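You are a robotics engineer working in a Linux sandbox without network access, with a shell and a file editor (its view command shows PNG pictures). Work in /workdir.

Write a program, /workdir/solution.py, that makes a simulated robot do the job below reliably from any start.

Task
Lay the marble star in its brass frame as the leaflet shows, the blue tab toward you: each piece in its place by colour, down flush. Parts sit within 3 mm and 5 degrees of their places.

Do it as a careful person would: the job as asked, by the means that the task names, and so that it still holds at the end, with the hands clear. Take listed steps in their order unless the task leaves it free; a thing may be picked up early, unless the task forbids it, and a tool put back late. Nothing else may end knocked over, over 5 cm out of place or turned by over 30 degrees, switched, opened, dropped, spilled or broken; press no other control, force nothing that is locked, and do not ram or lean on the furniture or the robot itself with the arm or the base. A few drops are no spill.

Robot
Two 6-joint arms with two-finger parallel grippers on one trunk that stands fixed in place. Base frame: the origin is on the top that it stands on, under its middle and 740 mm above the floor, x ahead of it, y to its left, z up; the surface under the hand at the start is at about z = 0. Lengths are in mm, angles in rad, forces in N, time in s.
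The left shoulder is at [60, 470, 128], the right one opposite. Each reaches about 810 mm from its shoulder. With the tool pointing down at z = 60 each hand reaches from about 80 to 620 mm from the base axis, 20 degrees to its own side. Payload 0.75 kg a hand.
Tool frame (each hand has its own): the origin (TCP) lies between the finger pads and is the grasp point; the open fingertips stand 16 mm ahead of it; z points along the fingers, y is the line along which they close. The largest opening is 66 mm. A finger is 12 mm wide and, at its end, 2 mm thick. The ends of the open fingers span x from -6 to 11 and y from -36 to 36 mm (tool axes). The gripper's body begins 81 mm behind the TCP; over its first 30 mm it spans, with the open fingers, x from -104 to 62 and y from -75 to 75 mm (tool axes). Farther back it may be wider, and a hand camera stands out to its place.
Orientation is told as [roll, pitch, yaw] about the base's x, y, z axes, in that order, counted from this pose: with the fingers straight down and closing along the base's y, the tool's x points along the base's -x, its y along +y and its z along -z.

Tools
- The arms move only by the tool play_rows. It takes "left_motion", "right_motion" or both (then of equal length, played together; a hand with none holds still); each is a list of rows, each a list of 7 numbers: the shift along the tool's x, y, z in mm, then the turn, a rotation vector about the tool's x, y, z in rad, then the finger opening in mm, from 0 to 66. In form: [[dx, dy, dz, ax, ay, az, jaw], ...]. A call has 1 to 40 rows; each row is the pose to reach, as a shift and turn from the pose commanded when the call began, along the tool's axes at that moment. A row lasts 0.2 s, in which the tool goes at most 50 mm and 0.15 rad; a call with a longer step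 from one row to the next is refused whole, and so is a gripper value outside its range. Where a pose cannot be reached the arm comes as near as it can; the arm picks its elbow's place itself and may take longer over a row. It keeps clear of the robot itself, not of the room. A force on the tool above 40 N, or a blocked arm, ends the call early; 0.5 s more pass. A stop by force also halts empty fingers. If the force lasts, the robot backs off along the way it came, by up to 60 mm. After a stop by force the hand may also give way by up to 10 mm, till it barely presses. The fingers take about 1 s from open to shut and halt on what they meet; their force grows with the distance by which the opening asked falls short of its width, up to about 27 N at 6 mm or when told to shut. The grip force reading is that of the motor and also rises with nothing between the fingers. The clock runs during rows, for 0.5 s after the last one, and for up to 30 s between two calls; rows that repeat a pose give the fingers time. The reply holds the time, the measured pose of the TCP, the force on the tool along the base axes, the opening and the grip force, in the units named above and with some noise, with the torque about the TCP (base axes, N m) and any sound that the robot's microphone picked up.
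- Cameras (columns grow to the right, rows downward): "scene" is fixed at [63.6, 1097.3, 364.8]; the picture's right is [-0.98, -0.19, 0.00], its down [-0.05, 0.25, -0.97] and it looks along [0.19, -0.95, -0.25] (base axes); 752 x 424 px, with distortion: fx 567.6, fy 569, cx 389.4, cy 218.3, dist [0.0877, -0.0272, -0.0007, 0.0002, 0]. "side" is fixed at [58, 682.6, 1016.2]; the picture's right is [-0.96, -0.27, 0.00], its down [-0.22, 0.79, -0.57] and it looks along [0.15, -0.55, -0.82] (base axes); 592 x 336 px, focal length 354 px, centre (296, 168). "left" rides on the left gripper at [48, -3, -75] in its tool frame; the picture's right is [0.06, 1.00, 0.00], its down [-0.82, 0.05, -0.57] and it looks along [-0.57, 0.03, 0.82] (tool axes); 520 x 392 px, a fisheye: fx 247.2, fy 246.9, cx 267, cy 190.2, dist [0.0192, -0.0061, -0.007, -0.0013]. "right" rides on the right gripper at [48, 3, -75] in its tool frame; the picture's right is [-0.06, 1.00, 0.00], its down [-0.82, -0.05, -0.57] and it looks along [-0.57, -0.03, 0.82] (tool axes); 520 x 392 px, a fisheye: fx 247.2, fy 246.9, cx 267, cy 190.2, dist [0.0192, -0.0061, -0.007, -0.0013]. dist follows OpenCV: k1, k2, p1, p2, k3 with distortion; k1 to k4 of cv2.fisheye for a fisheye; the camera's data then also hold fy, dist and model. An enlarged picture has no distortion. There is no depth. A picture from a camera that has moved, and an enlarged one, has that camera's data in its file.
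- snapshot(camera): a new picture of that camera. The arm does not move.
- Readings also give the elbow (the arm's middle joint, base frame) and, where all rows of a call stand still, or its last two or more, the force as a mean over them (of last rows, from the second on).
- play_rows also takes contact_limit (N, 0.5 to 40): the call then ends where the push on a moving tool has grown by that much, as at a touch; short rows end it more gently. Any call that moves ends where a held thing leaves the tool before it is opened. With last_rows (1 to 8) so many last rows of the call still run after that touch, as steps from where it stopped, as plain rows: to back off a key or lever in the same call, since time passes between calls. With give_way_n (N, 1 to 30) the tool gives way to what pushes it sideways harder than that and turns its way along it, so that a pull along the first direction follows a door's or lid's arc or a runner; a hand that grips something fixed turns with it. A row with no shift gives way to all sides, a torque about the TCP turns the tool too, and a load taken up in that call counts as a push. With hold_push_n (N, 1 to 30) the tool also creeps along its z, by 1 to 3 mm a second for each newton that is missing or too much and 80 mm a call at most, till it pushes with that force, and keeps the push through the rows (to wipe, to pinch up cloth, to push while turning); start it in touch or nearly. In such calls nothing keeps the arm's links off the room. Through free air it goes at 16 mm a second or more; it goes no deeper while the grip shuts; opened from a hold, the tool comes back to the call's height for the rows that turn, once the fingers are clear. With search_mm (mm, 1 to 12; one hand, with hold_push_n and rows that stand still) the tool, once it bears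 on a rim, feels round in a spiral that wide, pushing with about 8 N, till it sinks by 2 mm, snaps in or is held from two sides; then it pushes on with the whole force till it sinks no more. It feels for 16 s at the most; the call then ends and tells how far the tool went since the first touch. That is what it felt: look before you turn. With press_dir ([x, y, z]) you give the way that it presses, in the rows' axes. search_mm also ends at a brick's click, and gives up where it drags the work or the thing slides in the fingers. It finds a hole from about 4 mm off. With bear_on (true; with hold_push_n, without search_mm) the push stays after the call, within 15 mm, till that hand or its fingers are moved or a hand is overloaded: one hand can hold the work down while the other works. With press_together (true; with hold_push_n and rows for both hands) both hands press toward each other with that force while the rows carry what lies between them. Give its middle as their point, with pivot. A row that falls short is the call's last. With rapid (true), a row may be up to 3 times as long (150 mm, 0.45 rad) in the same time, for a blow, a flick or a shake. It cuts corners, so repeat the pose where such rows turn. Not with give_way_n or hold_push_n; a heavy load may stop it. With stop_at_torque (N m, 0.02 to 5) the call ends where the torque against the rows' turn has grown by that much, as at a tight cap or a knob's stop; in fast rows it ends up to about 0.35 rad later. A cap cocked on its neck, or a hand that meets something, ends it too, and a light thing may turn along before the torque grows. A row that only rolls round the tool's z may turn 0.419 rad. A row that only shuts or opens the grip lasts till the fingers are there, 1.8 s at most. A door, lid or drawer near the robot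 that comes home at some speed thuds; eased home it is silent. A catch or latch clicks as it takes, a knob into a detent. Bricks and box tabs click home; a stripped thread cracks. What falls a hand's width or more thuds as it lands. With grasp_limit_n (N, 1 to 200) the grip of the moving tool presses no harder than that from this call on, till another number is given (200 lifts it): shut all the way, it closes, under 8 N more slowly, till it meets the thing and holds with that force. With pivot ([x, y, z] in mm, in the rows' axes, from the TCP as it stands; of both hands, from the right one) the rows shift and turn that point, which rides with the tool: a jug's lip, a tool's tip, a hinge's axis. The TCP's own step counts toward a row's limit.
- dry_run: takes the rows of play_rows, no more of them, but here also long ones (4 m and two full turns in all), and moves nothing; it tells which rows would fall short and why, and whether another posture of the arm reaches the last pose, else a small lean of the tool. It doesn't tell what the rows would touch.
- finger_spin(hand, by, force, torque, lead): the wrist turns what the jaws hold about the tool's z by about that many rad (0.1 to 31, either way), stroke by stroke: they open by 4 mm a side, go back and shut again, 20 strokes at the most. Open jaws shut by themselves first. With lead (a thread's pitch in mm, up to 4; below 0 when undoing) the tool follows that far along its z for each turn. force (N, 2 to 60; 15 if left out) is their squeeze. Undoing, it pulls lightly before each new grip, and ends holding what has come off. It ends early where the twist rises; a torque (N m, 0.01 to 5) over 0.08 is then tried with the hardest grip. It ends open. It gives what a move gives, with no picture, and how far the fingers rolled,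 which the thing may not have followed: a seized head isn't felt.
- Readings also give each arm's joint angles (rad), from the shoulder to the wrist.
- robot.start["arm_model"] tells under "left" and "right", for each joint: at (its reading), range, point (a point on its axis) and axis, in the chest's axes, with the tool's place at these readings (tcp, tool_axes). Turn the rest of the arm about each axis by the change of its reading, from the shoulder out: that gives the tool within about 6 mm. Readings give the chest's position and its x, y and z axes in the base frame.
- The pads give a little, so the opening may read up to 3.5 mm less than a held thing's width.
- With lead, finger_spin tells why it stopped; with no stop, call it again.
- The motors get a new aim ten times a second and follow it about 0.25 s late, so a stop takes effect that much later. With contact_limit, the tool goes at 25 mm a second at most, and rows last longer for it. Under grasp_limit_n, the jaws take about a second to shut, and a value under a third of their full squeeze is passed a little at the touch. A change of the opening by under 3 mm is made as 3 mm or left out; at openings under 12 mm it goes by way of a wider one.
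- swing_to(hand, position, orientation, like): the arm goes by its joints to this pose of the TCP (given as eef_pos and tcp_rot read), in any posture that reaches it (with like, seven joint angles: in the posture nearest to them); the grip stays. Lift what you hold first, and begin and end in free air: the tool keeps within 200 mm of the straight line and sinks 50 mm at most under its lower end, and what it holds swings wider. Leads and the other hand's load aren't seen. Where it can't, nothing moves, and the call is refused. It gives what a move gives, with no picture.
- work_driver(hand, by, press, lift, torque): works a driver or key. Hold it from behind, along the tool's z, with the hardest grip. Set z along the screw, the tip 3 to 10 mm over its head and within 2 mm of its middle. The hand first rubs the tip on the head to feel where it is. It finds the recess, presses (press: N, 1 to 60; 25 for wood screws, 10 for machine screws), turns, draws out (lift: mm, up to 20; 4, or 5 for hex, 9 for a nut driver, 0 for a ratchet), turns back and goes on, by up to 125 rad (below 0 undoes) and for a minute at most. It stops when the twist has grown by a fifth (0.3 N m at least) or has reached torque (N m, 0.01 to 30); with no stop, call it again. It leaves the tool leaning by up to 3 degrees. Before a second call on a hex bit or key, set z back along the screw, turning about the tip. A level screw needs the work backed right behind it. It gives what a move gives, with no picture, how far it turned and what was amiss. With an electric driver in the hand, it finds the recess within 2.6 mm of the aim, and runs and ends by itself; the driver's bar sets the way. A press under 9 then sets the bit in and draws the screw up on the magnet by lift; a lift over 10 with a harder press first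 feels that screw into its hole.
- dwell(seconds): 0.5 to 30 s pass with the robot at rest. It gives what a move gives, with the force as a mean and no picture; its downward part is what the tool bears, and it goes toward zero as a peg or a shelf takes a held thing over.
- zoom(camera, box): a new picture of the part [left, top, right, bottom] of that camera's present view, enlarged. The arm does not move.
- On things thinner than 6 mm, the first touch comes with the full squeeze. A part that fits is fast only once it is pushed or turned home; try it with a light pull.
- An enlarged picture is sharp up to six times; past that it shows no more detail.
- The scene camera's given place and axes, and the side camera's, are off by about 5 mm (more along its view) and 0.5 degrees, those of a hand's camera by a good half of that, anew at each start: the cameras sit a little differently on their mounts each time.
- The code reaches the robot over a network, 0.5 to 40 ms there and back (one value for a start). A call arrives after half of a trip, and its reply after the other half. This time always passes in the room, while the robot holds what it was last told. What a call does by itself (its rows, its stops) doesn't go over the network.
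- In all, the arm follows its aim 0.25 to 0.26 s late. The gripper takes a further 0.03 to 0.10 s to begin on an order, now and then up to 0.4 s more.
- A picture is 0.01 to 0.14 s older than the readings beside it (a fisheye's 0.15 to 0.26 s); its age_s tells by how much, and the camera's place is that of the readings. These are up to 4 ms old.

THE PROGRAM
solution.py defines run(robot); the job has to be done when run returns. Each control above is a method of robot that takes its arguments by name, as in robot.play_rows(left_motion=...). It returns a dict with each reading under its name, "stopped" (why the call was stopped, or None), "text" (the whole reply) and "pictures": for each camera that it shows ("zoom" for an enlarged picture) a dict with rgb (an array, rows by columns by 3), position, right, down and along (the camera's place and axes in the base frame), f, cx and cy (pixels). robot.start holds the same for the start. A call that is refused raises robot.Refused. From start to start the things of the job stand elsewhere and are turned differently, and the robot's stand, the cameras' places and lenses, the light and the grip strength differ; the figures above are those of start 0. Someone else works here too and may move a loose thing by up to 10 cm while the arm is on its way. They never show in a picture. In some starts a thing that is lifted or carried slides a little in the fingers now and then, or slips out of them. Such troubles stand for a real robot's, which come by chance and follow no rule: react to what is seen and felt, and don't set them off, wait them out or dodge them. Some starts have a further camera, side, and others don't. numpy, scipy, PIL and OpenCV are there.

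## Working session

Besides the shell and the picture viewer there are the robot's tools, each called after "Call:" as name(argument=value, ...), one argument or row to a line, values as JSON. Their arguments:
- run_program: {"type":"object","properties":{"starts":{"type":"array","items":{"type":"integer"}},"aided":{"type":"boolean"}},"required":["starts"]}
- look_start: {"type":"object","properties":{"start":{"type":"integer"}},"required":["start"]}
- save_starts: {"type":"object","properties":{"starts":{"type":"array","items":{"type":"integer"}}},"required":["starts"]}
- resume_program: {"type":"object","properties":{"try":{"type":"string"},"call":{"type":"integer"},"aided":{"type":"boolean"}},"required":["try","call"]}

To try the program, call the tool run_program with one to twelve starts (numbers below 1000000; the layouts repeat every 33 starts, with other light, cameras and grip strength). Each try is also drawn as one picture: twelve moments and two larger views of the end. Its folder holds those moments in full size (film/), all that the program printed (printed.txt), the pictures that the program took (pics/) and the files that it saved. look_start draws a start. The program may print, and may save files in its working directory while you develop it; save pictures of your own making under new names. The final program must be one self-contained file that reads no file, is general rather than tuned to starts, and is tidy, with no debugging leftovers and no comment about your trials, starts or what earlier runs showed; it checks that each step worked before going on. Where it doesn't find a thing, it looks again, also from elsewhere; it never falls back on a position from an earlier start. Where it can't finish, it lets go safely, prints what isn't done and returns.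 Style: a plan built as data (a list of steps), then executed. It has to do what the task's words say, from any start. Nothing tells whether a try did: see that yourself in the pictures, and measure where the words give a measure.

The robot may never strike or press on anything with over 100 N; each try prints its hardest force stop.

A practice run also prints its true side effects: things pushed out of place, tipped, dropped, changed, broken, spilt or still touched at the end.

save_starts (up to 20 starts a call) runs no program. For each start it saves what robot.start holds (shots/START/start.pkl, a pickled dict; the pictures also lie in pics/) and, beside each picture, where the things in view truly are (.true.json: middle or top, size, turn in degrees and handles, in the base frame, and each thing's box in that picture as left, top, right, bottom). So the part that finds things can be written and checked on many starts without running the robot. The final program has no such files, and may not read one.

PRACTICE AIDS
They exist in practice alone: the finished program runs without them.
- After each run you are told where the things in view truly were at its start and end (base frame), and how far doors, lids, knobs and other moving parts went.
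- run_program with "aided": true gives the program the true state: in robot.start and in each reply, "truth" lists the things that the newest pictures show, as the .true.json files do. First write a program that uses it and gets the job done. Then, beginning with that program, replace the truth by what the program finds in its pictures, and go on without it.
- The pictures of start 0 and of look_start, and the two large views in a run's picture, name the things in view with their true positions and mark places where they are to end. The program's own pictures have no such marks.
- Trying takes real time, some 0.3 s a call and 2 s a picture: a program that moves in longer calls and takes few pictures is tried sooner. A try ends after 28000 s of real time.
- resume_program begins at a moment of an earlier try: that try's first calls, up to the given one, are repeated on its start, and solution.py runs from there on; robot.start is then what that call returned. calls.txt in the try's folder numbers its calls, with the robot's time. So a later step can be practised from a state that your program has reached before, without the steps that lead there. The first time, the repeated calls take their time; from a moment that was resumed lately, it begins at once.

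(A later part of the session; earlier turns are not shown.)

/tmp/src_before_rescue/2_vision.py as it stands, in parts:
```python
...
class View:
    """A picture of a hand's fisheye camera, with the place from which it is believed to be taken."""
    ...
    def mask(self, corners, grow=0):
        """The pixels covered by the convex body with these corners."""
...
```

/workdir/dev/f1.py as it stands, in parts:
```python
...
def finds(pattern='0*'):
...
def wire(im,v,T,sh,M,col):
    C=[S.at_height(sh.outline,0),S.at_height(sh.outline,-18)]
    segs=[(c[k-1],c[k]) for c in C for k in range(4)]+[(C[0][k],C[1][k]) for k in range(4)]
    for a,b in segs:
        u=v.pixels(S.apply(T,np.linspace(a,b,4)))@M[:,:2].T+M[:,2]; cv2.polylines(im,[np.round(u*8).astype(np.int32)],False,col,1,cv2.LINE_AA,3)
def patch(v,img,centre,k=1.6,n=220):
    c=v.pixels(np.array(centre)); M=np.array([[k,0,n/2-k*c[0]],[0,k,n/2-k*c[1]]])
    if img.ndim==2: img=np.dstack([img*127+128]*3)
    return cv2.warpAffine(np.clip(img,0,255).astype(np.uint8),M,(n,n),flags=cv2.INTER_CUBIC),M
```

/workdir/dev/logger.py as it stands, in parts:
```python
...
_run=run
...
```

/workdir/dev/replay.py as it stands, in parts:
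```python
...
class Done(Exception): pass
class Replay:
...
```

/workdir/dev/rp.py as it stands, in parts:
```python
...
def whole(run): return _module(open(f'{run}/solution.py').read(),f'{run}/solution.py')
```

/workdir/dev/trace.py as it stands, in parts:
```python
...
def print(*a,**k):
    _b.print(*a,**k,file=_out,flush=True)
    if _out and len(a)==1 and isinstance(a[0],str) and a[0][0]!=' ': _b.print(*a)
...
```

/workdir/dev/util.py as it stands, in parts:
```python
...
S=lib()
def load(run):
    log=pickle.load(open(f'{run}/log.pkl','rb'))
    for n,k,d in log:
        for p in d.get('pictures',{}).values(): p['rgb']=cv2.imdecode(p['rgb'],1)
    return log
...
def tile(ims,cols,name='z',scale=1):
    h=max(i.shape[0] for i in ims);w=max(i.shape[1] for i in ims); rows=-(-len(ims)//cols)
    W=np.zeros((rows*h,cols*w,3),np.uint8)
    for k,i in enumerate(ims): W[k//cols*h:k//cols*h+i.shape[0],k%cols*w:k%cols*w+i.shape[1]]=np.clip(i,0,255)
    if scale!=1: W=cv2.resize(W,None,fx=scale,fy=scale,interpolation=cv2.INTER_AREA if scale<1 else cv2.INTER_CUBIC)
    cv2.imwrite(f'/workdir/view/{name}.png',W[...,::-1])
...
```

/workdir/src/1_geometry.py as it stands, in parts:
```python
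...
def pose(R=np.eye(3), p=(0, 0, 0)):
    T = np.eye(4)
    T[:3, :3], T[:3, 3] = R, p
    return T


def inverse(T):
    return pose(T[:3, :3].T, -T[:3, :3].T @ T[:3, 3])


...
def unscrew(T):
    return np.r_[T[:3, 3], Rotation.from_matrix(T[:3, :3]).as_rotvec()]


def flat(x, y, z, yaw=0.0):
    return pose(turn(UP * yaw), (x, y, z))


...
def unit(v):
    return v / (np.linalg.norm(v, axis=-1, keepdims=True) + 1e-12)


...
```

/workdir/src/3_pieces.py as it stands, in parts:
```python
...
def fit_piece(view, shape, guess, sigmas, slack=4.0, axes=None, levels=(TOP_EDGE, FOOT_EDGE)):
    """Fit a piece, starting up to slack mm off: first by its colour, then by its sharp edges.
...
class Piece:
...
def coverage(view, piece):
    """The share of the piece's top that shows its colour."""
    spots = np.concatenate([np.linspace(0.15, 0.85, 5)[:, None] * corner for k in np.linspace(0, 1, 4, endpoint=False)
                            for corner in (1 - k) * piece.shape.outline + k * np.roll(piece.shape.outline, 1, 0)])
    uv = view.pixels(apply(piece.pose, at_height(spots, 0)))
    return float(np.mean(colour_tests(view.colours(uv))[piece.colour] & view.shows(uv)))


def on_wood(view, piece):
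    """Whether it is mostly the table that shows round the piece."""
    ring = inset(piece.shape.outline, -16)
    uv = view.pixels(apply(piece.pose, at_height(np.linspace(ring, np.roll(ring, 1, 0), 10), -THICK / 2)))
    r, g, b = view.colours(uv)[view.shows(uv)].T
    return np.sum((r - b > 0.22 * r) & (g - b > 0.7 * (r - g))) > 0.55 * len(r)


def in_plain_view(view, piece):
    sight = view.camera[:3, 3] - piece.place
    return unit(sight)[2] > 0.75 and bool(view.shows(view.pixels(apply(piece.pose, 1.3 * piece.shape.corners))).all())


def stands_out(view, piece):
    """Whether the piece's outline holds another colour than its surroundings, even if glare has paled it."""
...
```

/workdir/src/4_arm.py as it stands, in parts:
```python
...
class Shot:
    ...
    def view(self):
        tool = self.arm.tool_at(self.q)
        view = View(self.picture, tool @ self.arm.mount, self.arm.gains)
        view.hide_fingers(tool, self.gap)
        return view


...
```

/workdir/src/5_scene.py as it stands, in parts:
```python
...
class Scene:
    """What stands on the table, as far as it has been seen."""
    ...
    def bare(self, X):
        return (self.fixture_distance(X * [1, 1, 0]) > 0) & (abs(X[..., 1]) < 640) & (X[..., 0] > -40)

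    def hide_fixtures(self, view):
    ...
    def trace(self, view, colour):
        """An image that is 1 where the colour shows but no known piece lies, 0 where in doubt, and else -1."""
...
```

```bash
cd /workdir && cat dev/trace.py dev/inject.py dev/logger.py dev/rp.py dev/f1.py dev/f3.py dev/util.py dev/rc.sh dev/tr.sh dev/ed.py
```

```text
# ---- dev only
np.set_printoptions(suppress=True,precision=2,linewidth=200)
import builtins as _b
_out=open('trace.txt','w') if __name__!='P' else None
def print(*a,**k):
    _b.print(*a,**k,file=_out,flush=True)
    if _out and len(a)==1 and isinstance(a[0],str) and a[0][0]!=' ': _b.print(*a)
def _d6(T): return unscrew(T)*[1,1,1,57.3,57.3,57.3]
def _wrap(cls,name,before=None,after=None):
    f=getattr(cls,name)
    def g(self,*a,**k):
        c=before(self,*a,**k) if before else None
        r=f(self,*a,**k)
        if after: after(self,r,c,*a,**k)
        return r
    setattr(cls,name,g)
_last={}
def _keep(name):
    f=globals()[name]
    def g(*a,**k):
        r=f(*a,**k); _last[name]=r; _last.setdefault(name+'s',[]).append(r); return r
    globals()[name]=g
_keep('fit_piece'); _keep('fit_frame')
def _now(j):
    a=j.arms[0]; return 't=%.0f #%d'%(max(x.reply['t'] for x in j.arms),vars(a.robot).get('i',len(a.robot.log)-1))
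def _prep(j,r,c):
    print('frame',_d6(j.scene.frame),'sheet',j.scene.sheet[:3,3],_now(j))
    print('loose',len(j.scene.loose),' '.join('%s(%.0f,%.0f)'%(p.colour[0],*p.place[:2]) for p in sorted(j.scene.loose,key=lambda p:p.colour)))
_wrap(Job,'prepare',after=_prep)
_wrap(Job,'lay',before=lambda j,s:print('==',s,POCKETS.index(s.pocket),_now(j)))
def _pk0(j,r):
    print(' pick',r.arm.hand,r.piece.colour,r.piece.place,'lean %.2f cost %.1f'%(tilt_of(r.grip),r.cost),'to',r.target[:3,3],_now(j)); return r.piece.pose.copy()
_wrap(Job,'pick',before=_pk0,after=lambda j,_,c,r:print('  took: moved',_d6(inverse(c)@r.piece.pose)[[0,1,2,5]],'gap',j.arm.gap))
def _h0(j,v): _last['fit_pieces']=[]
def _h1(j,r,c,v):
    fs=_last['fit_pieces']; b=max(fs,key=lambda f:f.merit)
    print('   held',_d6(inverse(PADS)@j.held.pose@j.grip@PADS),'sup %.2f/%d n%d'%(b.support,b.count,len(fs)),end=' ' if _last.get('target') is not None else '\n')
_wrap(Job,'sight_held',_h0,_h1)
def _i0(j,t): _last['target']=inverse(j.scene.frame)@t
def _i1(j,r,c,t): _last['target']=None
_wrap(Job,'insert',_i0,_i1)
_wrap(Job,'free_hand',before=lambda j:_last.update(target=None))
def _sp(j,r,c,v,*a,**k):
    f=_last['fit_frame']; _last['frame']=r
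    if j.held is not None and _last.get('target') is not None:
        T=inverse(r@_last['target'])@j.arm.tool@j.held.pose; cs=apply(T,at_height(j.held.shape.outline,-THICK))
        print('| frame %.2f/%d'%(f.support,f.count),'miss %.2f level %.1f'%(-depth_in(j.held.shape.outline,cs).min(),cs[:,2].mean()),_d6(T)[3:],'F',j.arm.read('ft_force'),_now(j))
_wrap(Job,'sight_pockets',after=_sp)
def _cs(j,r,c,s,*a):
    f=_last['fit_piece']; print('  seat',r,_d6(inverse(_last['frame']@s.pose)@f.pose),'%.2f/%d'%(f.support,f.count),'frame %.2f'%_last['fit_frame'].support,_now(j))
_wrap(Job,'is_flush',after=_cs)
def _off(j):
    ts=[t for n,k,d in j.arms[0].robot.log[-20:] if n=='snapshot' for t in d.get('truth') or []]
    ds=[P[:2,3]-t['centre'][:2] for t in ts for P in [p.pose for p in j.scene.loose]+[j.scene.frame@c.pose for c in j.scene.laid] if np.linalg.norm(P[:2,3]-t['centre'][:2])<18]
    return np.r_[np.median(ds,0),0] if ds else 0
def _true(j,p):
    for n,k,d in j.arms[0].robot.log[::-1][:6]:
        ts=[t for t in d.get('truth') or [] if t['name'].startswith(p.colour) and np.linalg.norm(p.place-t['centre'])<40]
        if n=='snapshot' and ts:
            t=min(ts,key=lambda t:np.linalg.norm(p.place-t['centre'])); return 'err %s true z %.0f tilt %s'%((p.place-t['centre']-_off(j)).round(),t['centre'][2],t['tilt'])
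    return ''
_finds=[]
def _s1(j,r,c,lost):
    p,level=r; print('  found',p.colour,p.place.round(),'level' if level else 'tilt %.0f share %.2f'%(57.3*tilt_of(p.pose),_last['locate'][1]),'r %.0f'%np.linalg.norm((p.place-j.scene.frame[:3,3])[:2]),_true(j,p),_now(j))
_wrap(Job,'search',before=lambda j,p:print(' search',p.colour,p.place.round(),_now(j)),after=_s1)
_keep('locate')
_lr=Job.look_round
def _look_round(j,point):
    sc=j.scene; d=dict(point=point,colour=j.lost[-1].colour if j.lost else None,shots=[],frame=sc.frame,sheet=sc.sheet,laid={POCKETS.index(c):k for c,k in sc.laid.items()},loose=[(p.colour,p.pose.copy()) for p in sc.loose])
    _finds.append(d)
    for v in _lr(j,point):
        d['shots'].append(dict(pic=v.picture,camera=v.camera,gains=v.gains,hidden=v.hidden.copy(),truth=j.arms[0].robot.log[-1][2].get('truth'),call=len(j.arms[0].robot.log)-1)); yield v
Job.look_round=_look_round
_wrap(Job,'put_down',before=lambda j,s:print(' put down',s[:3,3],'tilt %.0f'%(57.3*tilt_of(s)),_now(j)))
def _sz(j,r):
    T=r.piece.pose@r.grip; print(' seize',r.arm.hand,'cost %.1f'%r.cost,'tip',apply(T,[3,0,16]),'cant %.2f tilt %.2f'%(T[2,1],tilt_of(T)),'face' if abs(r.grip[2,1])>.7 else 'side',_now(j))
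_wrap(Job,'seize',before=_sz,after=lambda j,*a:print('  seized gap',j.arm.gap))
def _rv(j,r,c,*a):
    gone=[p for p in c if p not in j.loose]; new=[p for p in j.loose if p not in c]
    if gone or new: print('  review: gone',[(p.colour,p.place.round()) for p in gone],'new',[(p.colour,p.place.round()) for p in new])
_wrap(Scene,'review',before=lambda j,*a:list(j.loose),after=_rv)
_wrap(Job,'draw',before=lambda j,r:print(' draw',r.arm.hand,r.piece.pose[:3,3],'tilt %.2f cost %.1f'%(tilt_of(r.grip),r.cost),'to',r.target[:3,3],_now(j)))
def _mv(a,r,c,*T,**k):
    if k.get('push'): print('  pressed',_d6(inverse(T[-1])@a.tool),'dz %.1f'%(a.tool[2,3]-T[-1][2,3]),a.read('ft_force')); _last['pressed']=1
_wrap(Arm,'move',after=_mv)
def _sp2(j,r,c,*a):
    if _last.pop('pressed',0) and j.held is None: print('  felt %.1f'%apply(inverse(r),fingertip(j.arm.tool))[2],'%.2f/%d'%(_last['fit_frame'].support,_last['fit_frame'].count))
_wrap(Job,'sight_pockets',after=_sp2)
_wrap(Job,'is_flush',before=lambda j,*a:_last.pop('pressed',0))


# ---- dev only: let go of the piece on the way, to practise the recovery
_rng=np.random.default_rng(0); _left={}
_travel=Job.travel
def _drop_travel(j,arm,goal):
    if not _left:
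        global _rng; _rng=np.random.default_rng(int(abs(arm.robot.start['right_eef_pos'][0]*10))+SEED); _left.update(n=0)
    held=j.held; key=len(j.scene.laid)
    if held is None or _last.get('target') is None or key in _left: return _travel(j,arm,goal)
    _left[key]=1
    if _rng.uniform()>RATE[held.colour]: return _travel(j,arm,goal)
    way=[arm.tool]
    for T in j.planner.way(arm,goal,held): way+=arm.line(way[-1],T,4)
    r=np.array([np.linalg.norm((T-j.scene.frame)[:2,3]) for T in way])
    k=int(_rng.choice(np.nonzero(r<max(r.min()+1,165 if _rng.uniform()<.3 else 95))[0])); a=max(0,k-13); b=min(len(way)-1,k+7)
    if a>1: _travel(j,arm,way[a])
    print(' '); print(' INJECT r %.0f'%r[k],_now(j))
    arm.jaw=held.shape.width+3; arm.move(way[b]); arm.grip(arm.jaw)
    raise Mishap('let go')
Job.travel=_drop_travel
RATE=dict(green=.8,black=1,yellow=.6,red=.6); SEED=0


# ---- dev only
import pickle as _pk, time as _time, traceback as _tb
class _Logger:
    def __init__(s, robot):
        s._r=robot; s.start=robot.start; s.Refused=robot.Refused
        s.log=[('start',{},s._pack(robot.start))]; s.t0=_time.time()
    def _pack(s,r,pics=True):
        d={k:v for k,v in r.items() if k!='pictures'}
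        d['pictures']={c:{**p,'rgb':cv2.imencode('.png',np.array(p['rgb']))[1]} for c,p in r.get('pictures',{}).items()} if pics else {}
        return d
    def __getattr__(s,name):
        def f(**k):
            try: r=getattr(s._r,name)(**k)
            except s.Refused as e:
                s.log.append((name,k,{'refused':str(e)})); print('REFUSED',name,e); raise
            s.log.append((name,k,s._pack(r,name in('snapshot','zoom')))); return r
        return f
_run=run
def run(robot):
    L=_Logger(robot)
    try: _run(L)
    finally:
        _pk.dump(L.log,open('log.pkl','wb')); _pk.dump(_finds,open('finds.pkl','wb')); print('wall %.0f s'%(_time.time()-L.t0))
# replay a run with its own code (whole) or with the current sources (current)
from replay import *
def _module(src,name):
    m=types.ModuleType('P'); sys.modules['P']=m; exec(compile(src,name,'exec'),m.__dict__); return m
def current():
    src=''.join(open(f).read() for f in sorted(glob.glob('/workdir/src/*.py'))+['/workdir/dev/trace.py']); open('/tmp/cur.py','w').write(src); return _module(src,'/tmp/cur.py')
def whole(run): return _module(open(f'{run}/solution.py').read(),f'{run}/solution.py')
from util import *
_log=load('../runs/014_start9'); arms=[S.Arm(Fake(_log),h) for h in('left','right')]
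def finds(pattern='0*'):
    "the examine triples: views round a clue with the true stray"
    out=[]
    for run in sorted(glob.glob(f'../runs/{pattern}/finds.pkl')):
        D=pickle.load(open(run,'rb'))
        ds=[P[:2,3]-t['centre'][:2] for d in D for s in d['shots'] for t in s['truth'] or [] for P in [P for c,P in d['loose']]+[d['frame']@S.POCKETS[k].pose for k in d['laid']] if np.linalg.norm(P[:2,3]-t['centre'][:2])<18 and np.linalg.norm(P[:2,3]-d['frame'][:2,3])<260]
        off=np.r_[np.median(ds,0),0] if ds else np.zeros(3)
        for d in D:
            if not d['colour'] or not d['shots'] or d['shots'][0]['truth'] is None: continue
            d['run']=run[8:-10]; d['views']=[]; d['id']='%s#%d'%(d['run'][1:].replace('_start','/'),d['shots'][-1]['call'])
            for s in d['shots']:
                v=S.View(s['pic'],s['camera'],s['gains']); v.hidden=s['hidden'].copy(); d['views'].append(v)
            sc=d['scene']=S.Scene(arms); sc.frame=d['frame']; sc.sheet=d['sheet']; sc.laid={S.POCKETS[k]:c for k,c in d['laid'].items()}; sc.loose=[S.Piece(c,P) for c,P in d['loose']]
            all_=[t for s in d['shots'] for t in s['truth']]
            d['off']=off
            tr=[dict(t,centre=t['centre']+off) for t in all_ if t['name'].startswith(d['colour'])]
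            known=[(d['frame']@S.POCKETS[k].pose)[:2,3] for k,c in d['laid'].items() if c==d['colour']]
            tr=[t for t in tr if not any(np.linalg.norm(k-t['centre'][:2])<14 and t['centre'][2]<22 for k in known) and not any(c==d['colour'] and np.linalg.norm(P[:2,3]-t['centre'][:2])<16 and t['centre'][2]<10 for c,P in d['loose'])]
            d['true']=min(tr,key=lambda t:np.linalg.norm(d['point'][:2]-t['centre'][:2])) if tr else None
            out.append(d)
    return out
def wire(im,v,T,sh,M,col):
    C=[S.at_height(sh.outline,0),S.at_height(sh.outline,-18)]
    segs=[(c[k-1],c[k]) for c in C for k in range(4)]+[(C[0][k],C[1][k]) for k in range(4)]
    for a,b in segs:
        u=v.pixels(S.apply(T,np.linspace(a,b,4)))@M[:,:2].T+M[:,2]; cv2.polylines(im,[np.round(u*8).astype(np.int32)],False,col,1,cv2.LINE_AA,3)
def patch(v,img,centre,k=1.6,n=220):
    c=v.pixels(np.array(centre)); M=np.array([[k,0,n/2-k*c[0]],[0,k,n/2-k*c[1]]])
    if img.ndim==2: img=np.dstack([img*127+128]*3)
    return cv2.warpAffine(np.clip(img,0,255).astype(np.uint8),M,(n,n),flags=cv2.INTER_CUBIC),M
from f1 import *
# clue scores: true stray against the best place elsewhere
for d in finds():
    t=d['true']
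    if d['colour']!='black' or not t: continue
    sc=d['scene']; out=[]
    for v in d['views']:
        tr,top=sc.trace(v,'black'),S.TopView(v,25)
        sh=S.sample(tr,v.pixels(top.points))*top.seen; s=top.mean(sh,top.stencil([13*S.OCTAGON],0,14))
        near=np.linalg.norm(top.points[...,:2]-t['centre'][:2],axis=-1)<50
        p=top.points[~near][s[~near].argmax()]
        out.append('%.2f/%.2f(r%.0f)'%(s[near].max() if near.any() else -9,s[~near].max(),np.linalg.norm(p[:2]-sc.frame[:2,3])))
    print(d['id'],'z%.0f'%t['centre'][2],*out,end=' | ')
    if len(d['views'])==3:
        tr=[(v,sc.trace(v,'black')) for v in d['views']]; print('cover %.2f'%S.locate(S.DIAMOND,tr,d['point'],sc.ground)[1],end=' ')
        T,c=S.locate(S.DIAMOND,tr,p,sc.ground); print('false %.2f'%c if np.linalg.norm(T[:2,3]-t['centre'][:2])>25 else '')
import sys,glob,pickle,types,numpy as np,cv2
np.set_printoptions(suppress=True,linewidth=200,precision=2)
def lib():
    m=types.ModuleType('S'); sys.modules['S']=m
    exec(compile(''.join(open(f).read() for f in sorted(glob.glob('/workdir/src/*.py'))),'/workdir/solution.py','exec'),m.__dict__); return m
S=lib()
def load(run):
    log=pickle.load(open(f'{run}/log.pkl','rb'))
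    for n,k,d in log:
        for p in d.get('pictures',{}).values(): p['rgb']=cv2.imdecode(p['rgb'],1)
    return log
class Fake:
    def __init__(s,log): s.start=log[0][2]
def shots(run):
    log=load(run); arms={h:S.Arm(Fake(log),h) for h in('left','right')}
    return log,arms,[(h,tag,log[i][2]['pictures'][h],q,qc) for h,tag,i,q,qc in pickle.load(open(f'{run}/meta.pkl','rb'))]
def view(a,p,q,gap=66):
    v=S.View(p,a.tool_at(q)@a.mount,a.gains); v.hide_fingers(a.tool_at(q),gap); return v
def tile(ims,cols,name='z',scale=1):
    h=max(i.shape[0] for i in ims);w=max(i.shape[1] for i in ims); rows=-(-len(ims)//cols)
    W=np.zeros((rows*h,cols*w,3),np.uint8)
    for k,i in enumerate(ims): W[k//cols*h:k//cols*h+i.shape[0],k%cols*w:k%cols*w+i.shape[1]]=np.clip(i,0,255)
    if scale!=1: W=cv2.resize(W,None,fx=scale,fy=scale,interpolation=cv2.INTER_AREA if scale<1 else cv2.INTER_CUBIC)
    cv2.imwrite(f'/workdir/view/{name}.png',W[...,::-1])
def calibrated(run,verbose=False):
    log,arms,sh=shots(run); sights=[]
    for h,a in arms.items():
        ms=[]
        for hh,tag,p,q,qc in sh:
            if hh==h and tag in('survey','frame'):
                v=S.View(p,a.tool_at(q)@a.read_mount,a.gains); f=S.fit_fingers(v,a.tool_at(q),66)
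                ms.append(S.unscrew(S.inverse(a.read_mount)@S.inverse(f.pose)@v.camera))
        a.mount=a.finger_mount=a.read_mount@S.screw(np.median(ms,0))
        a.gains=S.white_balance([view(a,p,q) for hh,tag,p,q,qc in sh if hh==h and tag=='survey'])
        if verbose: print(h,'mount',np.median(ms,0)*[1,1,1,57,57,57],np.std(ms,0)*[1,1,1,57,57,57])
        for hh,tag,p,q,qc in sh:
            if hh!=h or tag not in('frame','calib'): continue
            v=view(a,p,q)
            if tag=='frame':
                f=S.find_frame(v); own=[]
            else:
                f=S.fit_frame(v,F,{},(12,8,6,4,2,2),(8,8,8,.04,.04,.04))
            own.append(S.Sighting(a,q,S.inverse(v.camera)@f.pose))
            F,r=S.calibrate(own)
            if verbose: print('  ',tag,round(f.support,2),f.count,S.unscrew(F),end=';')
        sights+=own
    F,r=S.calibrate(sights)
    if verbose:
        print('\nframe',S.unscrew(F),'rms',np.sqrt((r**2).mean(0)))
        for h,a in arms.items(): print(h,'off',np.degrees(a.offsets),'stand',S.unscrew(a.stand)*[1,1,1,57,57,57],'gains',a.gains)
    return log,arms,sh,F
def true_pose(t):
    col=t['name'].split()[0]; sh=S.SHAPES[col]
    return col,sh,S.flat(t['centre'][0],t['centre'][1],t['centre'][2]+9,np.radians(t['yaw'])+(np.pi/4 if sh is S.SQUARE else 0))
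def draw(im,v,T,edges,col=(255,0,255),k=1):
    for u in v.pixels(S.apply(T,edges.points)):
        cv2.circle(im,tuple(np.round(((u+.5)*k-.5)*8).astype(int)),6,col,-1,cv2.LINE_AA,3)
def crop(v,T,sh,size=200,guess=None):
    uv=v.pixels(S.apply(T,sh.corners)); c=(uv.min(0)+uv.max(0))/2; r=(uv.max(0)-uv.min(0)).max()*.65+4; k=size/(2*r)
    M=np.array([[k,0,size/2-k*c[0]],[0,k,size/2-k*c[1]]]); im=cv2.warpAffine(np.clip(v.rgb,0,255).astype(np.uint8),M,(size,size),flags=cv2.INTER_CUBIC)
    for P,col in((guess,(0,255,255)),(T,(255,0,255))):
        if P is None: continue
        e=S.outline_edges(sh,(S.inverse(P)@v.camera)[:3,3]); uv=v.pixels(S.apply(P,e.points))
        for u in uv[v.shows(uv)]: cv2.circle(im,tuple(np.round((M[:,:2]@u+M[:,2])*8).astype(int)),5,col,-1,cv2.LINE_AA,3)
    return im
#!/bin/bash
for r in "$@"; do echo "## $r"; grep -E "INJECT|found|seize|draw|^[a-z]+ (diamond|square) at|seat False|felt|Stopped|gone" /workdir/runs/$r/trace.txt | sed -E 's/ +/ /g; s/\[ /[/g; s/\. / /g; s/\.\]/]/g; s/([0-9]\.[0-9])[0-9]/\1/g; s/ t=[0-9]+//; s/^[a-z]+ (diamond|square) at [0-9]+ degrees//; s/array//g' | grep -v "let go" | tr '\n' ';' | sed 's/; INJECT/\nINJECT/g'; echo; done
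#!/bin/bash
# tr.sh RUN PATTERN BEFORE AFTER
grep -B${3:-8} -A${4:-0} -E "$2" /workdir/runs/$1/trace.txt | sed -E 's/held //g; s/sup //g; s/frame //; s/ +/ /g; s/\[ /[/g; s/([0-9]\.[0-9])[0-9]/\1/g; s/ t=[0-9]+//' | cut -c1-${W:-170}
def sub(f,a,b):
    f='/workdir/'+f; s=open(f).read(); assert s.count(a)==1,(f,a,s.count(a)); open(f,'w').write(s.replace(a,b))
def between(f,a,b,new):
    f='/workdir/'+f; s=open(f).read(); assert s.count(a)==1,(f,a,s.count(a)); i=s.index(a); j=s.index(b,i+1) if b else len(s); open(f,'w').write(s[:i]+new+s[j:])
```

```bash
cd /workdir && bash dev/rc.sh 018_start28 | tail -n 8 | cut -c1-1500; cat dev/replay.py; tail -n 40 runs/018_start28/trace.txt | cut -c1-200
```

```text
INJECT r 124 #150; found green [299 121 16] tilt 90 share 0.5 r 160 err [3 1 -1] true z 17 tilt 90 #165; seize left cost -2.6 tip [289.1 123.4 23.4 ] cant 0.0 tilt 0.0 face #165; seized gap 17.1; found green [211 127 16] tilt 89 share 0.6 r 209 err [3 0 -1] true z 17 tilt 90 #187; seize left cost -3.8 tip [210.6 127.2 16.0] cant -0.0 tilt 0.0 face #187; seized gap 17.1; found green [212 145 8] level r 222 err [0 0 -1] true z 9 tilt 0 #209
INJECT r 80 #240; found green [382 88 38] tilt 0 share 0.7 r 124 err [1 1 -1] true z 39 tilt 0 #255; seize left cost -3.9 tip [382 88.0 38.0] cant 0.0 tilt 0.0 side #255; seized gap 32.8; felt -0.4 0.9/145
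INJECT r 105 #304; found green [361 122 9] level r 154 err [1 0 -0] true z 9 tilt 0 #319; draw left [361.5 120.9 17.5 ] tilt 0.5 cost 1.0 to [251.4 122.3 17.6 ] #321; felt -0.5 0.9/131
INJECT r 87 #358; found black [376 -158 38] tilt 0 share 0.4 r 130 err [-1 2 -1] true z 39 tilt 0 #373; seize right cost -3.9 tip [375.5 -158.1 38.0] cant 0.0 tilt 0.0 side #373; seized gap 32.8; felt -0.6 0.8/126
INJECT r 46 #416; found black [342 -124 38] tilt 0 share 0.6 r 93 err [-0 -1 -1] true z 39 tilt 0 #431; seize right cost -4.0 tip [341.7 -124.2 38.0] cant 0.0 tilt 0.0 side #431; seized gap 32.8; felt -0.4 0.9/108
INJECT r 57 #475; found black [771 219 12] tilt 17 share 0.9 r 492 #517; found black [767 103 12] tilt 14 share 1.0 r 441 #521; found black [768 127 11] tilt 12 share 1.0 r 450 #549; found black [608 102 10] tilt 10 share 0.3 r 293 #580; found black [769 97 12] tilt 15 share 1.0 r 441 #588; found black [596 102 8] tilt 0 share 0.2 r 283 #619; found black [768 104 12] tilt 15 share 1.0 r 442 #627; found black [770 105 12] tilt 15 share 1.0 r 444 #631; found black [772 123 12] tilt 15 share 1.0 r 452 #663; found black [770 110 12] tilt 15 share 1.0 r 446 #667; found black [770 110 12] tilt 16 share 1.0 r 446 #699; found black [589 121 8] tilt 0 share 0.3 r 286 #730; found black [758 93 12] tilt 14 share 1.0 r 430 #738; found black [352 73 32] tilt 26 share 0.2 r 105 err [0 1 -1] true z 33 tilt 33 #751; seize left cost -2.9 tip [351.9 73.1 35.0] cant 0.1 tilt 0.1 side #751; seized gap 33.0
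INJECT r 78 #794; found black [245 -101 38] tilt 0 share 0.5 r 124 err [-2 1 -1] true z 39 tilt 0 #809; seize right cost -3.9 tip [244.6 -101.1 38.0] cant -0.0 tilt 0.0 side #809; seized gap 33.0;: the piece has shifted too far in the fingers
INJECT r 129 #890; found yellow [436 -174 9] level r 168 err [-1 -2 -0] true z 9 tilt 0 #905; review: gone [('yellow', ([436., -174., 9]))] new [];: the piece is no longer where it was; found yellow [437 -174 9] level r 168 err [-1 -1 -0] true z 9 tilt 0 #918; review: gone [('yellow', ([437., -174., 9]))] new [];: the piece is no longer where it was; found yellow [437 -173 9] level r 168 err [-1 -1 -0] true z 9 tilt 0 #931; review: gone [('yellow', ([437., -173., 9]))] new [];: the piece is no longer where it was; found yellow [437 -174 9] level r 168 err [-1 -1 -0] true z 9 tilt 0 #944; review: gone [('yellow', ([437., -174., 9]))] new [];: the piece is no longer where it was; found yellow [437 -174 9] level r 168 err [-1 -1 -0] true z 9 tilt 0 #957; review: gone [('yellow', ([437., -174., 9]))] new [];: the piece is no longer where it was; found yellow [437 -174 9] level r 168 err [-1 -1 -0] true z 9 tilt 0 #970; review: gone [('yellow', ([437., -174., 9]))] new [];: the piece is no longer where it was; found yellow [436 -174 9] level r 168 err [-1 -1 -0] true z 9 tilt 0 #983; review: gone [('yellow', ([436., -174., 9]))] new [];: the piece is no longer where it was; found yellow [437 -173 9] level r 168 err [-1 -1 -0] true z 9 tilt 0 #996; review: gone [('yellow', ([437., -173., 9]))] new [];: the piece is no longer where it was; found yellow [437 -173 9] level r 168 err [-1 -1 -0] true z 9 tilt 0 #1009; review: gone [('yellow', ([437., -173., 9]))] new [];: the piece is n
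from util import *
class Done(Exception): pass
class Replay:
    class Refused(Exception): pass
    def __init__(s,log): s.log=log; s.start=log[0][2]; s.i=0
    def __getattr__(s,name):
        def f(**k):
            s.i+=1
            if s.i>=len(s.log): raise Done()
            n,kk,d=s.log[s.i]
            assert n==name,(s.i,n,name)
            if 'refused' in d: raise s.Refused(d['refused'])
            return d
        return f
def program(run):
    src=open(f'{run}/solution.py').read().split('# ---- dev only')[0]
    m=types.ModuleType('P'); sys.modules['P']=m; exec(compile(src,f'{run}/solution.py','exec'),m.__dict__); return m
  review: gone [('yellow', array([ 436., -174.,    9.]))] new []
yellow square at 0 degrees: the piece is no longer where it was
 search yellow [ 436. -174.    9.] t=2156 #986
  found yellow [ 437. -173.    9.] level r 168 err [-1. -1. -0.] true z 9 tilt 0 t=2177 #996
 pick right yellow [ 436.75 -173.38    8.81] lean 0.30 cost 1.9 to [435.87 -31.79  30.  ] t=2177 #996
  review: gone [('yellow', array([ 437., -173.,    9.]))] new []
yellow square at 0 degrees: the piece is no longer where it was
 search yellow [ 437. -173.    9.] t=2188 #999
  found yellow [ 437. -173.    9.] level r 168 err [-1. -1. -0.] true z 9 tilt 0 t=2209 #1009
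 pick right yellow [ 436.75 -173.49    8.9 ] lean 0.30 cost 1.9 to [435.87 -31.79  30.  ] t=2209 #1009
  review: gone [('yellow', array([ 437., -173.,    9.]))] new []
yellow square at 0 degrees: the piece is no longer where it was
 search yellow [ 437. -173.    9.] t=2220 #1012
  found yellow [ 437. -174.    9.] level r 168 err [-1. -1. -0.] true z 9 tilt 0 t=2241 #1022
 pick right yellow [ 436.81 -173.72    8.58] lean 0.30 cost 2.0 to [435.87 -31.79  30.  ] t=2241 #1022
  review: gone [('yellow', array([ 437., -174.,    9.]))] new []
yellow square at 0 degrees: the piece is no longer where it was
 search yellow [ 437. -174.    9.] t=2252 #1025
  found yellow [ 437. -174.    9.] level r 168 err [-1. -1. -0.] true z 9 tilt 0 t=2273 #1035
 pick right yellow [ 436.83 -173.56    8.71] lean 0.30 cost 2.0 to [435.87 -31.79  30.  ] t=2273 #1035
  review: gone [('yellow', array([ 437., -174.,    9.]))] new []
yellow square at 0 degrees: the piece is no longer where it was
 search yellow [ 437. -174.    9.] t=2284 #1038
  found yellow [ 437. -174.    9.] level r 168 err [-1. -1. -0.] true z 9 tilt 0 t=2305 #1048
 pick right yellow [ 436.51 -173.6     8.76] lean 0.30 cost 1.9 to [435.87 -31.79  30.  ] t=2305 #1048
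  review: gone [('yellow', array([ 437., -174.,    9.]))] new []
yellow square at 0 degrees: the piece is no longer where it was
 search yellow [ 437. -174.    9.] t=2316 #1051
  found yellow [ 437. -174.    9.] level r 168 err [-1. -1. -0.] true z 9 tilt 0 t=2337 #1061
 pick right yellow [ 436.54 -173.53    8.83] lean 0.30 cost 1.9 to [435.87 -31.79  30.  ] t=2337 #1061
  review: gone [('yellow', array([ 437., -174.,    9.]))] new []
yellow square at 0 degrees: the piece is no longer where it was
 search yellow [ 437. -174.    9.] t=2348 #1064
  found yellow [ 436. -174.    9.] level r 168 err [-2. -2. -0.] true z 9 tilt 0 t=2369 #1074
 pick right yellow [ 435.97 -173.81    8.54] lean 0.30 cost 1.8 to [435.87 -31.79  30.  ] t=2369 #1074
  review: gone [('yellow', array([ 436., -174.,    9.]))] new []
yellow square at 0 degrees: the piece is no longer where it was
Stopped: the yellow square at 0 degrees could not be laid
Not done: yellow square at 0 degrees, yellow square at 90 degrees, yellow square at 180 degrees, red square at 315 degrees, red square at 45 degrees, red square at 225 degrees, red square at 135 degre
wall 1419 s
```

```bash
cd /workdir/dev && cat > g1.py <<'EOF'
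from rp import *
import io,contextlib
run='../runs/018_start28'
P=whole(run); log=load(run)
keep=[]
f=P.Scene.review
def review(sc,view,wanted=None):
    if R.i>900:
        keep.append(dict(i=R.i,pic=view.picture,camera=view.camera,gains=view.gains,hidden=view.hidden.copy(),colour=wanted.colour,pose=wanted.pose.copy(),frame=sc.frame,sheet=sc.sheet))
        if len(keep)==3: pickle.dump(keep,open('/tmp/keep.pkl','wb')); raise Done()
    return f(sc,view,wanted)
P.Scene.review=review
R=Replay(log)
try:
    with contextlib.redirect_stdout(io.StringIO()): P._run(R)
except Done: print('done',R.i)
EOF
time python g1.py
cat > g2.py <<'EOF'
from f1 import *
K=pickle.load(open('/tmp/keep.pkl','rb')); ims=[]
for k in K[:2]:
    v=S.View(k['pic'],k['camera'],k['gains']); v.hidden=k['hidden']
    p=S.Piece(k['colour'],k['pose'])
    fit=S.fit_piece(v,p.shape,p.pose,[8,8,3,.005,.005,.15],10)
    q=S.Piece(p.colour,fit.pose)
    print(k['i'],fit.support,fit.count,S.unscrew(S.inverse(p.pose)@fit.pose),S.stands_out(v,q),S.coverage(v,q),S.on_wood(v,q))
    im=np.clip(v.rgb,0,255).astype(np.uint8).copy(); ims.append(im.copy()); wire(im,v,fit.pose,p.shape,np.eye(2,3),(255,0,255)); ims.append(im)
tile(ims[:2],2)
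EOF
python g2.py
```

```text
done 934
908 1.0 100 [ 0.04  0.94 -0.09  0.    0.   -0.  ] False 0.35 True
921 1.0 100 [-0.38  0.62  0.11  0.    0.   -0.  ] False 0.4125 True
real	3m54.044s
user	3m49.407s
sys	0m3.031s
```

View /workdir/view/z.png

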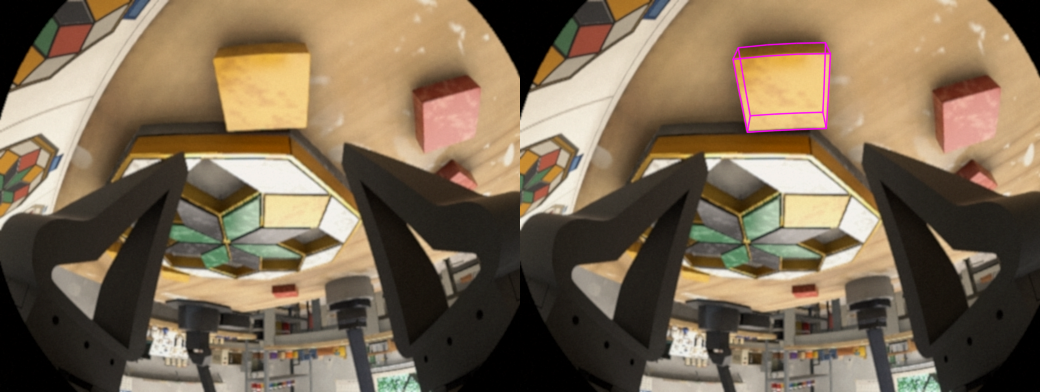

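```bash
cd /workdir/dev && cat > g3.py <<'EOF'
from f1 import *
# stands_out statistics: real flat pieces against empty spots, from all look_round views
rng=np.random.default_rng(0)
def stats(v,p):
    inside, outside = v.mask(p.corners, -2), v.mask(p.corners, 12) - v.mask(p.corners, 4)
    inside, outside = (v.rgb[(m > 0) & (v.hidden == 0)] for m in (inside, outside))
    if min(len(inside),len(outside))<50: return None
    o=np.median(outside,0)
    return np.median(np.linalg.norm(S.unit(inside)-S.unit(o),axis=1)),np.median(np.linalg.norm(inside-o,axis=1))/np.linalg.norm(o)
real=[];fake=[]
D=finds()
for d in D[::3]:
    for v in d['views'][:2]:
        sc=d['scene']; sc.hide_fixtures(v)
        for p in sc.loose:
            if not S.in_plain_view(v,p): continue
            f=S.fit_piece(v,p.shape,p.pose,[8,8,3,.005,.005,.15],10); s=stats(v,S.Piece(p.colour,f.pose))
            if s: real.append((p.colour,f.support,f.count,*s))
        for _ in range(12):
            c=rng.choice(list(S.SHAPES)); p=S.Piece(c,S.flat(*(v.camera[:2,3]+rng.uniform(-170,170,2)),18,rng.uniform(0,3)))
            if not S.in_plain_view(v,p) or not sc.bare(p.corners).all() or any(np.linalg.norm(q.place-p.place)<45 for q in sc.loose) or (d['true'] and np.linalg.norm(p.place-d['true']['centre'])<45): continue
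            f=S.fit_piece(v,p.shape,p.pose,[8,8,3,.005,.005,.15],10); s=stats(v,S.Piece(p.colour,f.pose))
            if s: fake.append((c,f.support,f.count,*s))
for name,L in(('real',real),('fake',fake)):
    for c in S.SHAPES:
        A=np.array([x[1:] for x in L if x[0]==c])
        if len(A): print(name,c,len(A),'support',np.percentile(A[:,0],[0,5,50,95,100]),'chroma',np.percentile(A[:,2],[0,5,50,95,100]),'rgb',np.percentile(A[:,3],[0,5,50,95,100]))
print([x for x in fake if x[1]>.6])
EOF
time python g3.py
```

```text
real green 4 support [0.81 0.82 0.93 0.98 0.98] chroma [0.33 0.33 0.33 0.34 0.34] rgb [0.36 0.36 0.38 0.38 0.38]
real black 1 support [0.95 0.95 0.95 0.95 0.95] chroma [0.18 0.18 0.18 0.18 0.18] rgb [0.24 0.24 0.24 0.24 0.24]
real yellow 14 support [0.67 0.78 1.   1.   1.  ] chroma [0.13 0.17 0.22 0.23 0.23] rgb [0.28 0.29 0.33 0.43 0.44]
real red 8 support [0.53 0.6  0.99 1.   1.  ] chroma [0.11 0.12 0.23 0.27 0.28] rgb [0.15 0.18 0.25 0.29 0.3 ]
fake green 14 support [0.   0.08 0.26 0.38 0.45] chroma [0.   0.01 0.01 0.06 0.14] rgb [0.02 0.02 0.04 0.22 0.36]
fake black 24 support [0.1  0.1  0.27 0.45 0.45] chroma [0.   0.   0.01 0.02 0.02] rgb [0.02 0.02 0.05 0.08 0.11]
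fake yellow 26 support [0.   0.13 0.29 0.41 0.55] chroma [0.   0.01 0.01 0.03 0.07] rgb [0.01 0.02 0.05 0.16 0.16]
fake red 19 support [0.17 0.19 0.28 0.39 0.53] chroma [0.01 0.01 0.01 0.04 0.05] rgb [0.02 0.03 0.04 0.1  0.11]
[]
real	0m14.508s
user	0m13.105s
sys	0m1.530s
```

```bash
cd /workdir/dev && cat > g4.py <<'EOF'
from f1 import *
D=[d for d in finds('018_start28') if 476<d['shots'][-1]['call']<760]
for d in D: print(d['id'],d['point'].round(),len(d['views']),end='; ')
ims=[]
for d in [D[0],D[1],D[-1]]:
    for v in d['views']:
        t=d['true']; im,M=patch(v,v.rgb,[352,73,33],2.2,230); ims.append(im)
        ims.append(patch(v,d['scene'].trace(v,'black'),[352,73,33],2.2,230)[0])
tile(ims,6)
EOF
python g4.py
```

```text
18/28#496 [365.  13.  65.] 3; 18/28#490 [351.  67.  25.] 3; 18/28#503 [336.  98.  25.] 3; 18/28#512 [347. -31.  30.] 3; 18/28#517 [767. 304.  25.] 1; 18/28#519 [771. 219.  12.] 1; 18/28#521 [747. 158.  25.] 1; 18/28#523 [767. 103.  12.] 1; 18/28#542 [347. -31.  30.] 3; 18/28#534 [355.  74.  25.] 3; 18/28#549 [764. 172.  25.] 1; 18/28#551 [768. 127.  11.] 1; 18/28#570 [347. -31.  30.] 3; 18/28#562 [353.  78.  25.] 3; 18/28#580 [559. 168.  25.] 3; 18/28#586 [608. 102.  10.] 3; 18/28#588 [744. 156.  25.] 1; 18/28#590 [769.  97.  12.] 1; 18/28#609 [347. -31.  30.] 3; 18/28#601 [353.  81.  25.] 3; 18/28#619 [551. 169.  25.] 3; 18/28#625 [596. 102.   8.] 3; 18/28#627 [742. 156.  25.] 1; 18/28#629 [768. 104.  12.] 1; 18/28#631 [742. 157.  25.] 1; 18/28#633 [770. 105.  12.] 1; 18/28#652 [347. -31.  30.] 3; 18/28#644 [354.  79.  25.] 3; 18/28#663 [760. 184.  25.] 1; 18/28#665 [772. 123.  12.] 1; 18/28#667 [743. 157.  25.] 1; 18/28#669 [770. 110.  12.] 1; 18/28#688 [347. -31.  30.] 3; 18/28#680 [353.  75.  25.] 3; 18/28#699 [760. 185.  25.] 1; 18/28#701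 [770. 110.  12.] 1; 18/28#720 [347. -31.  30.] 3; 18/28#712 [352.  77.  25.] 3; 18/28#730 [552. 169.  25.] 3; 18/28#736 [589. 121.   8.] 3; 18/28#738 [746. 157.  25.] 1; 18/28#740 [758.  93.  12.] 1; 18/28#743 [347. -31.  30.] 1; 18/28#751 [353.  70.  25.] 3; 
```

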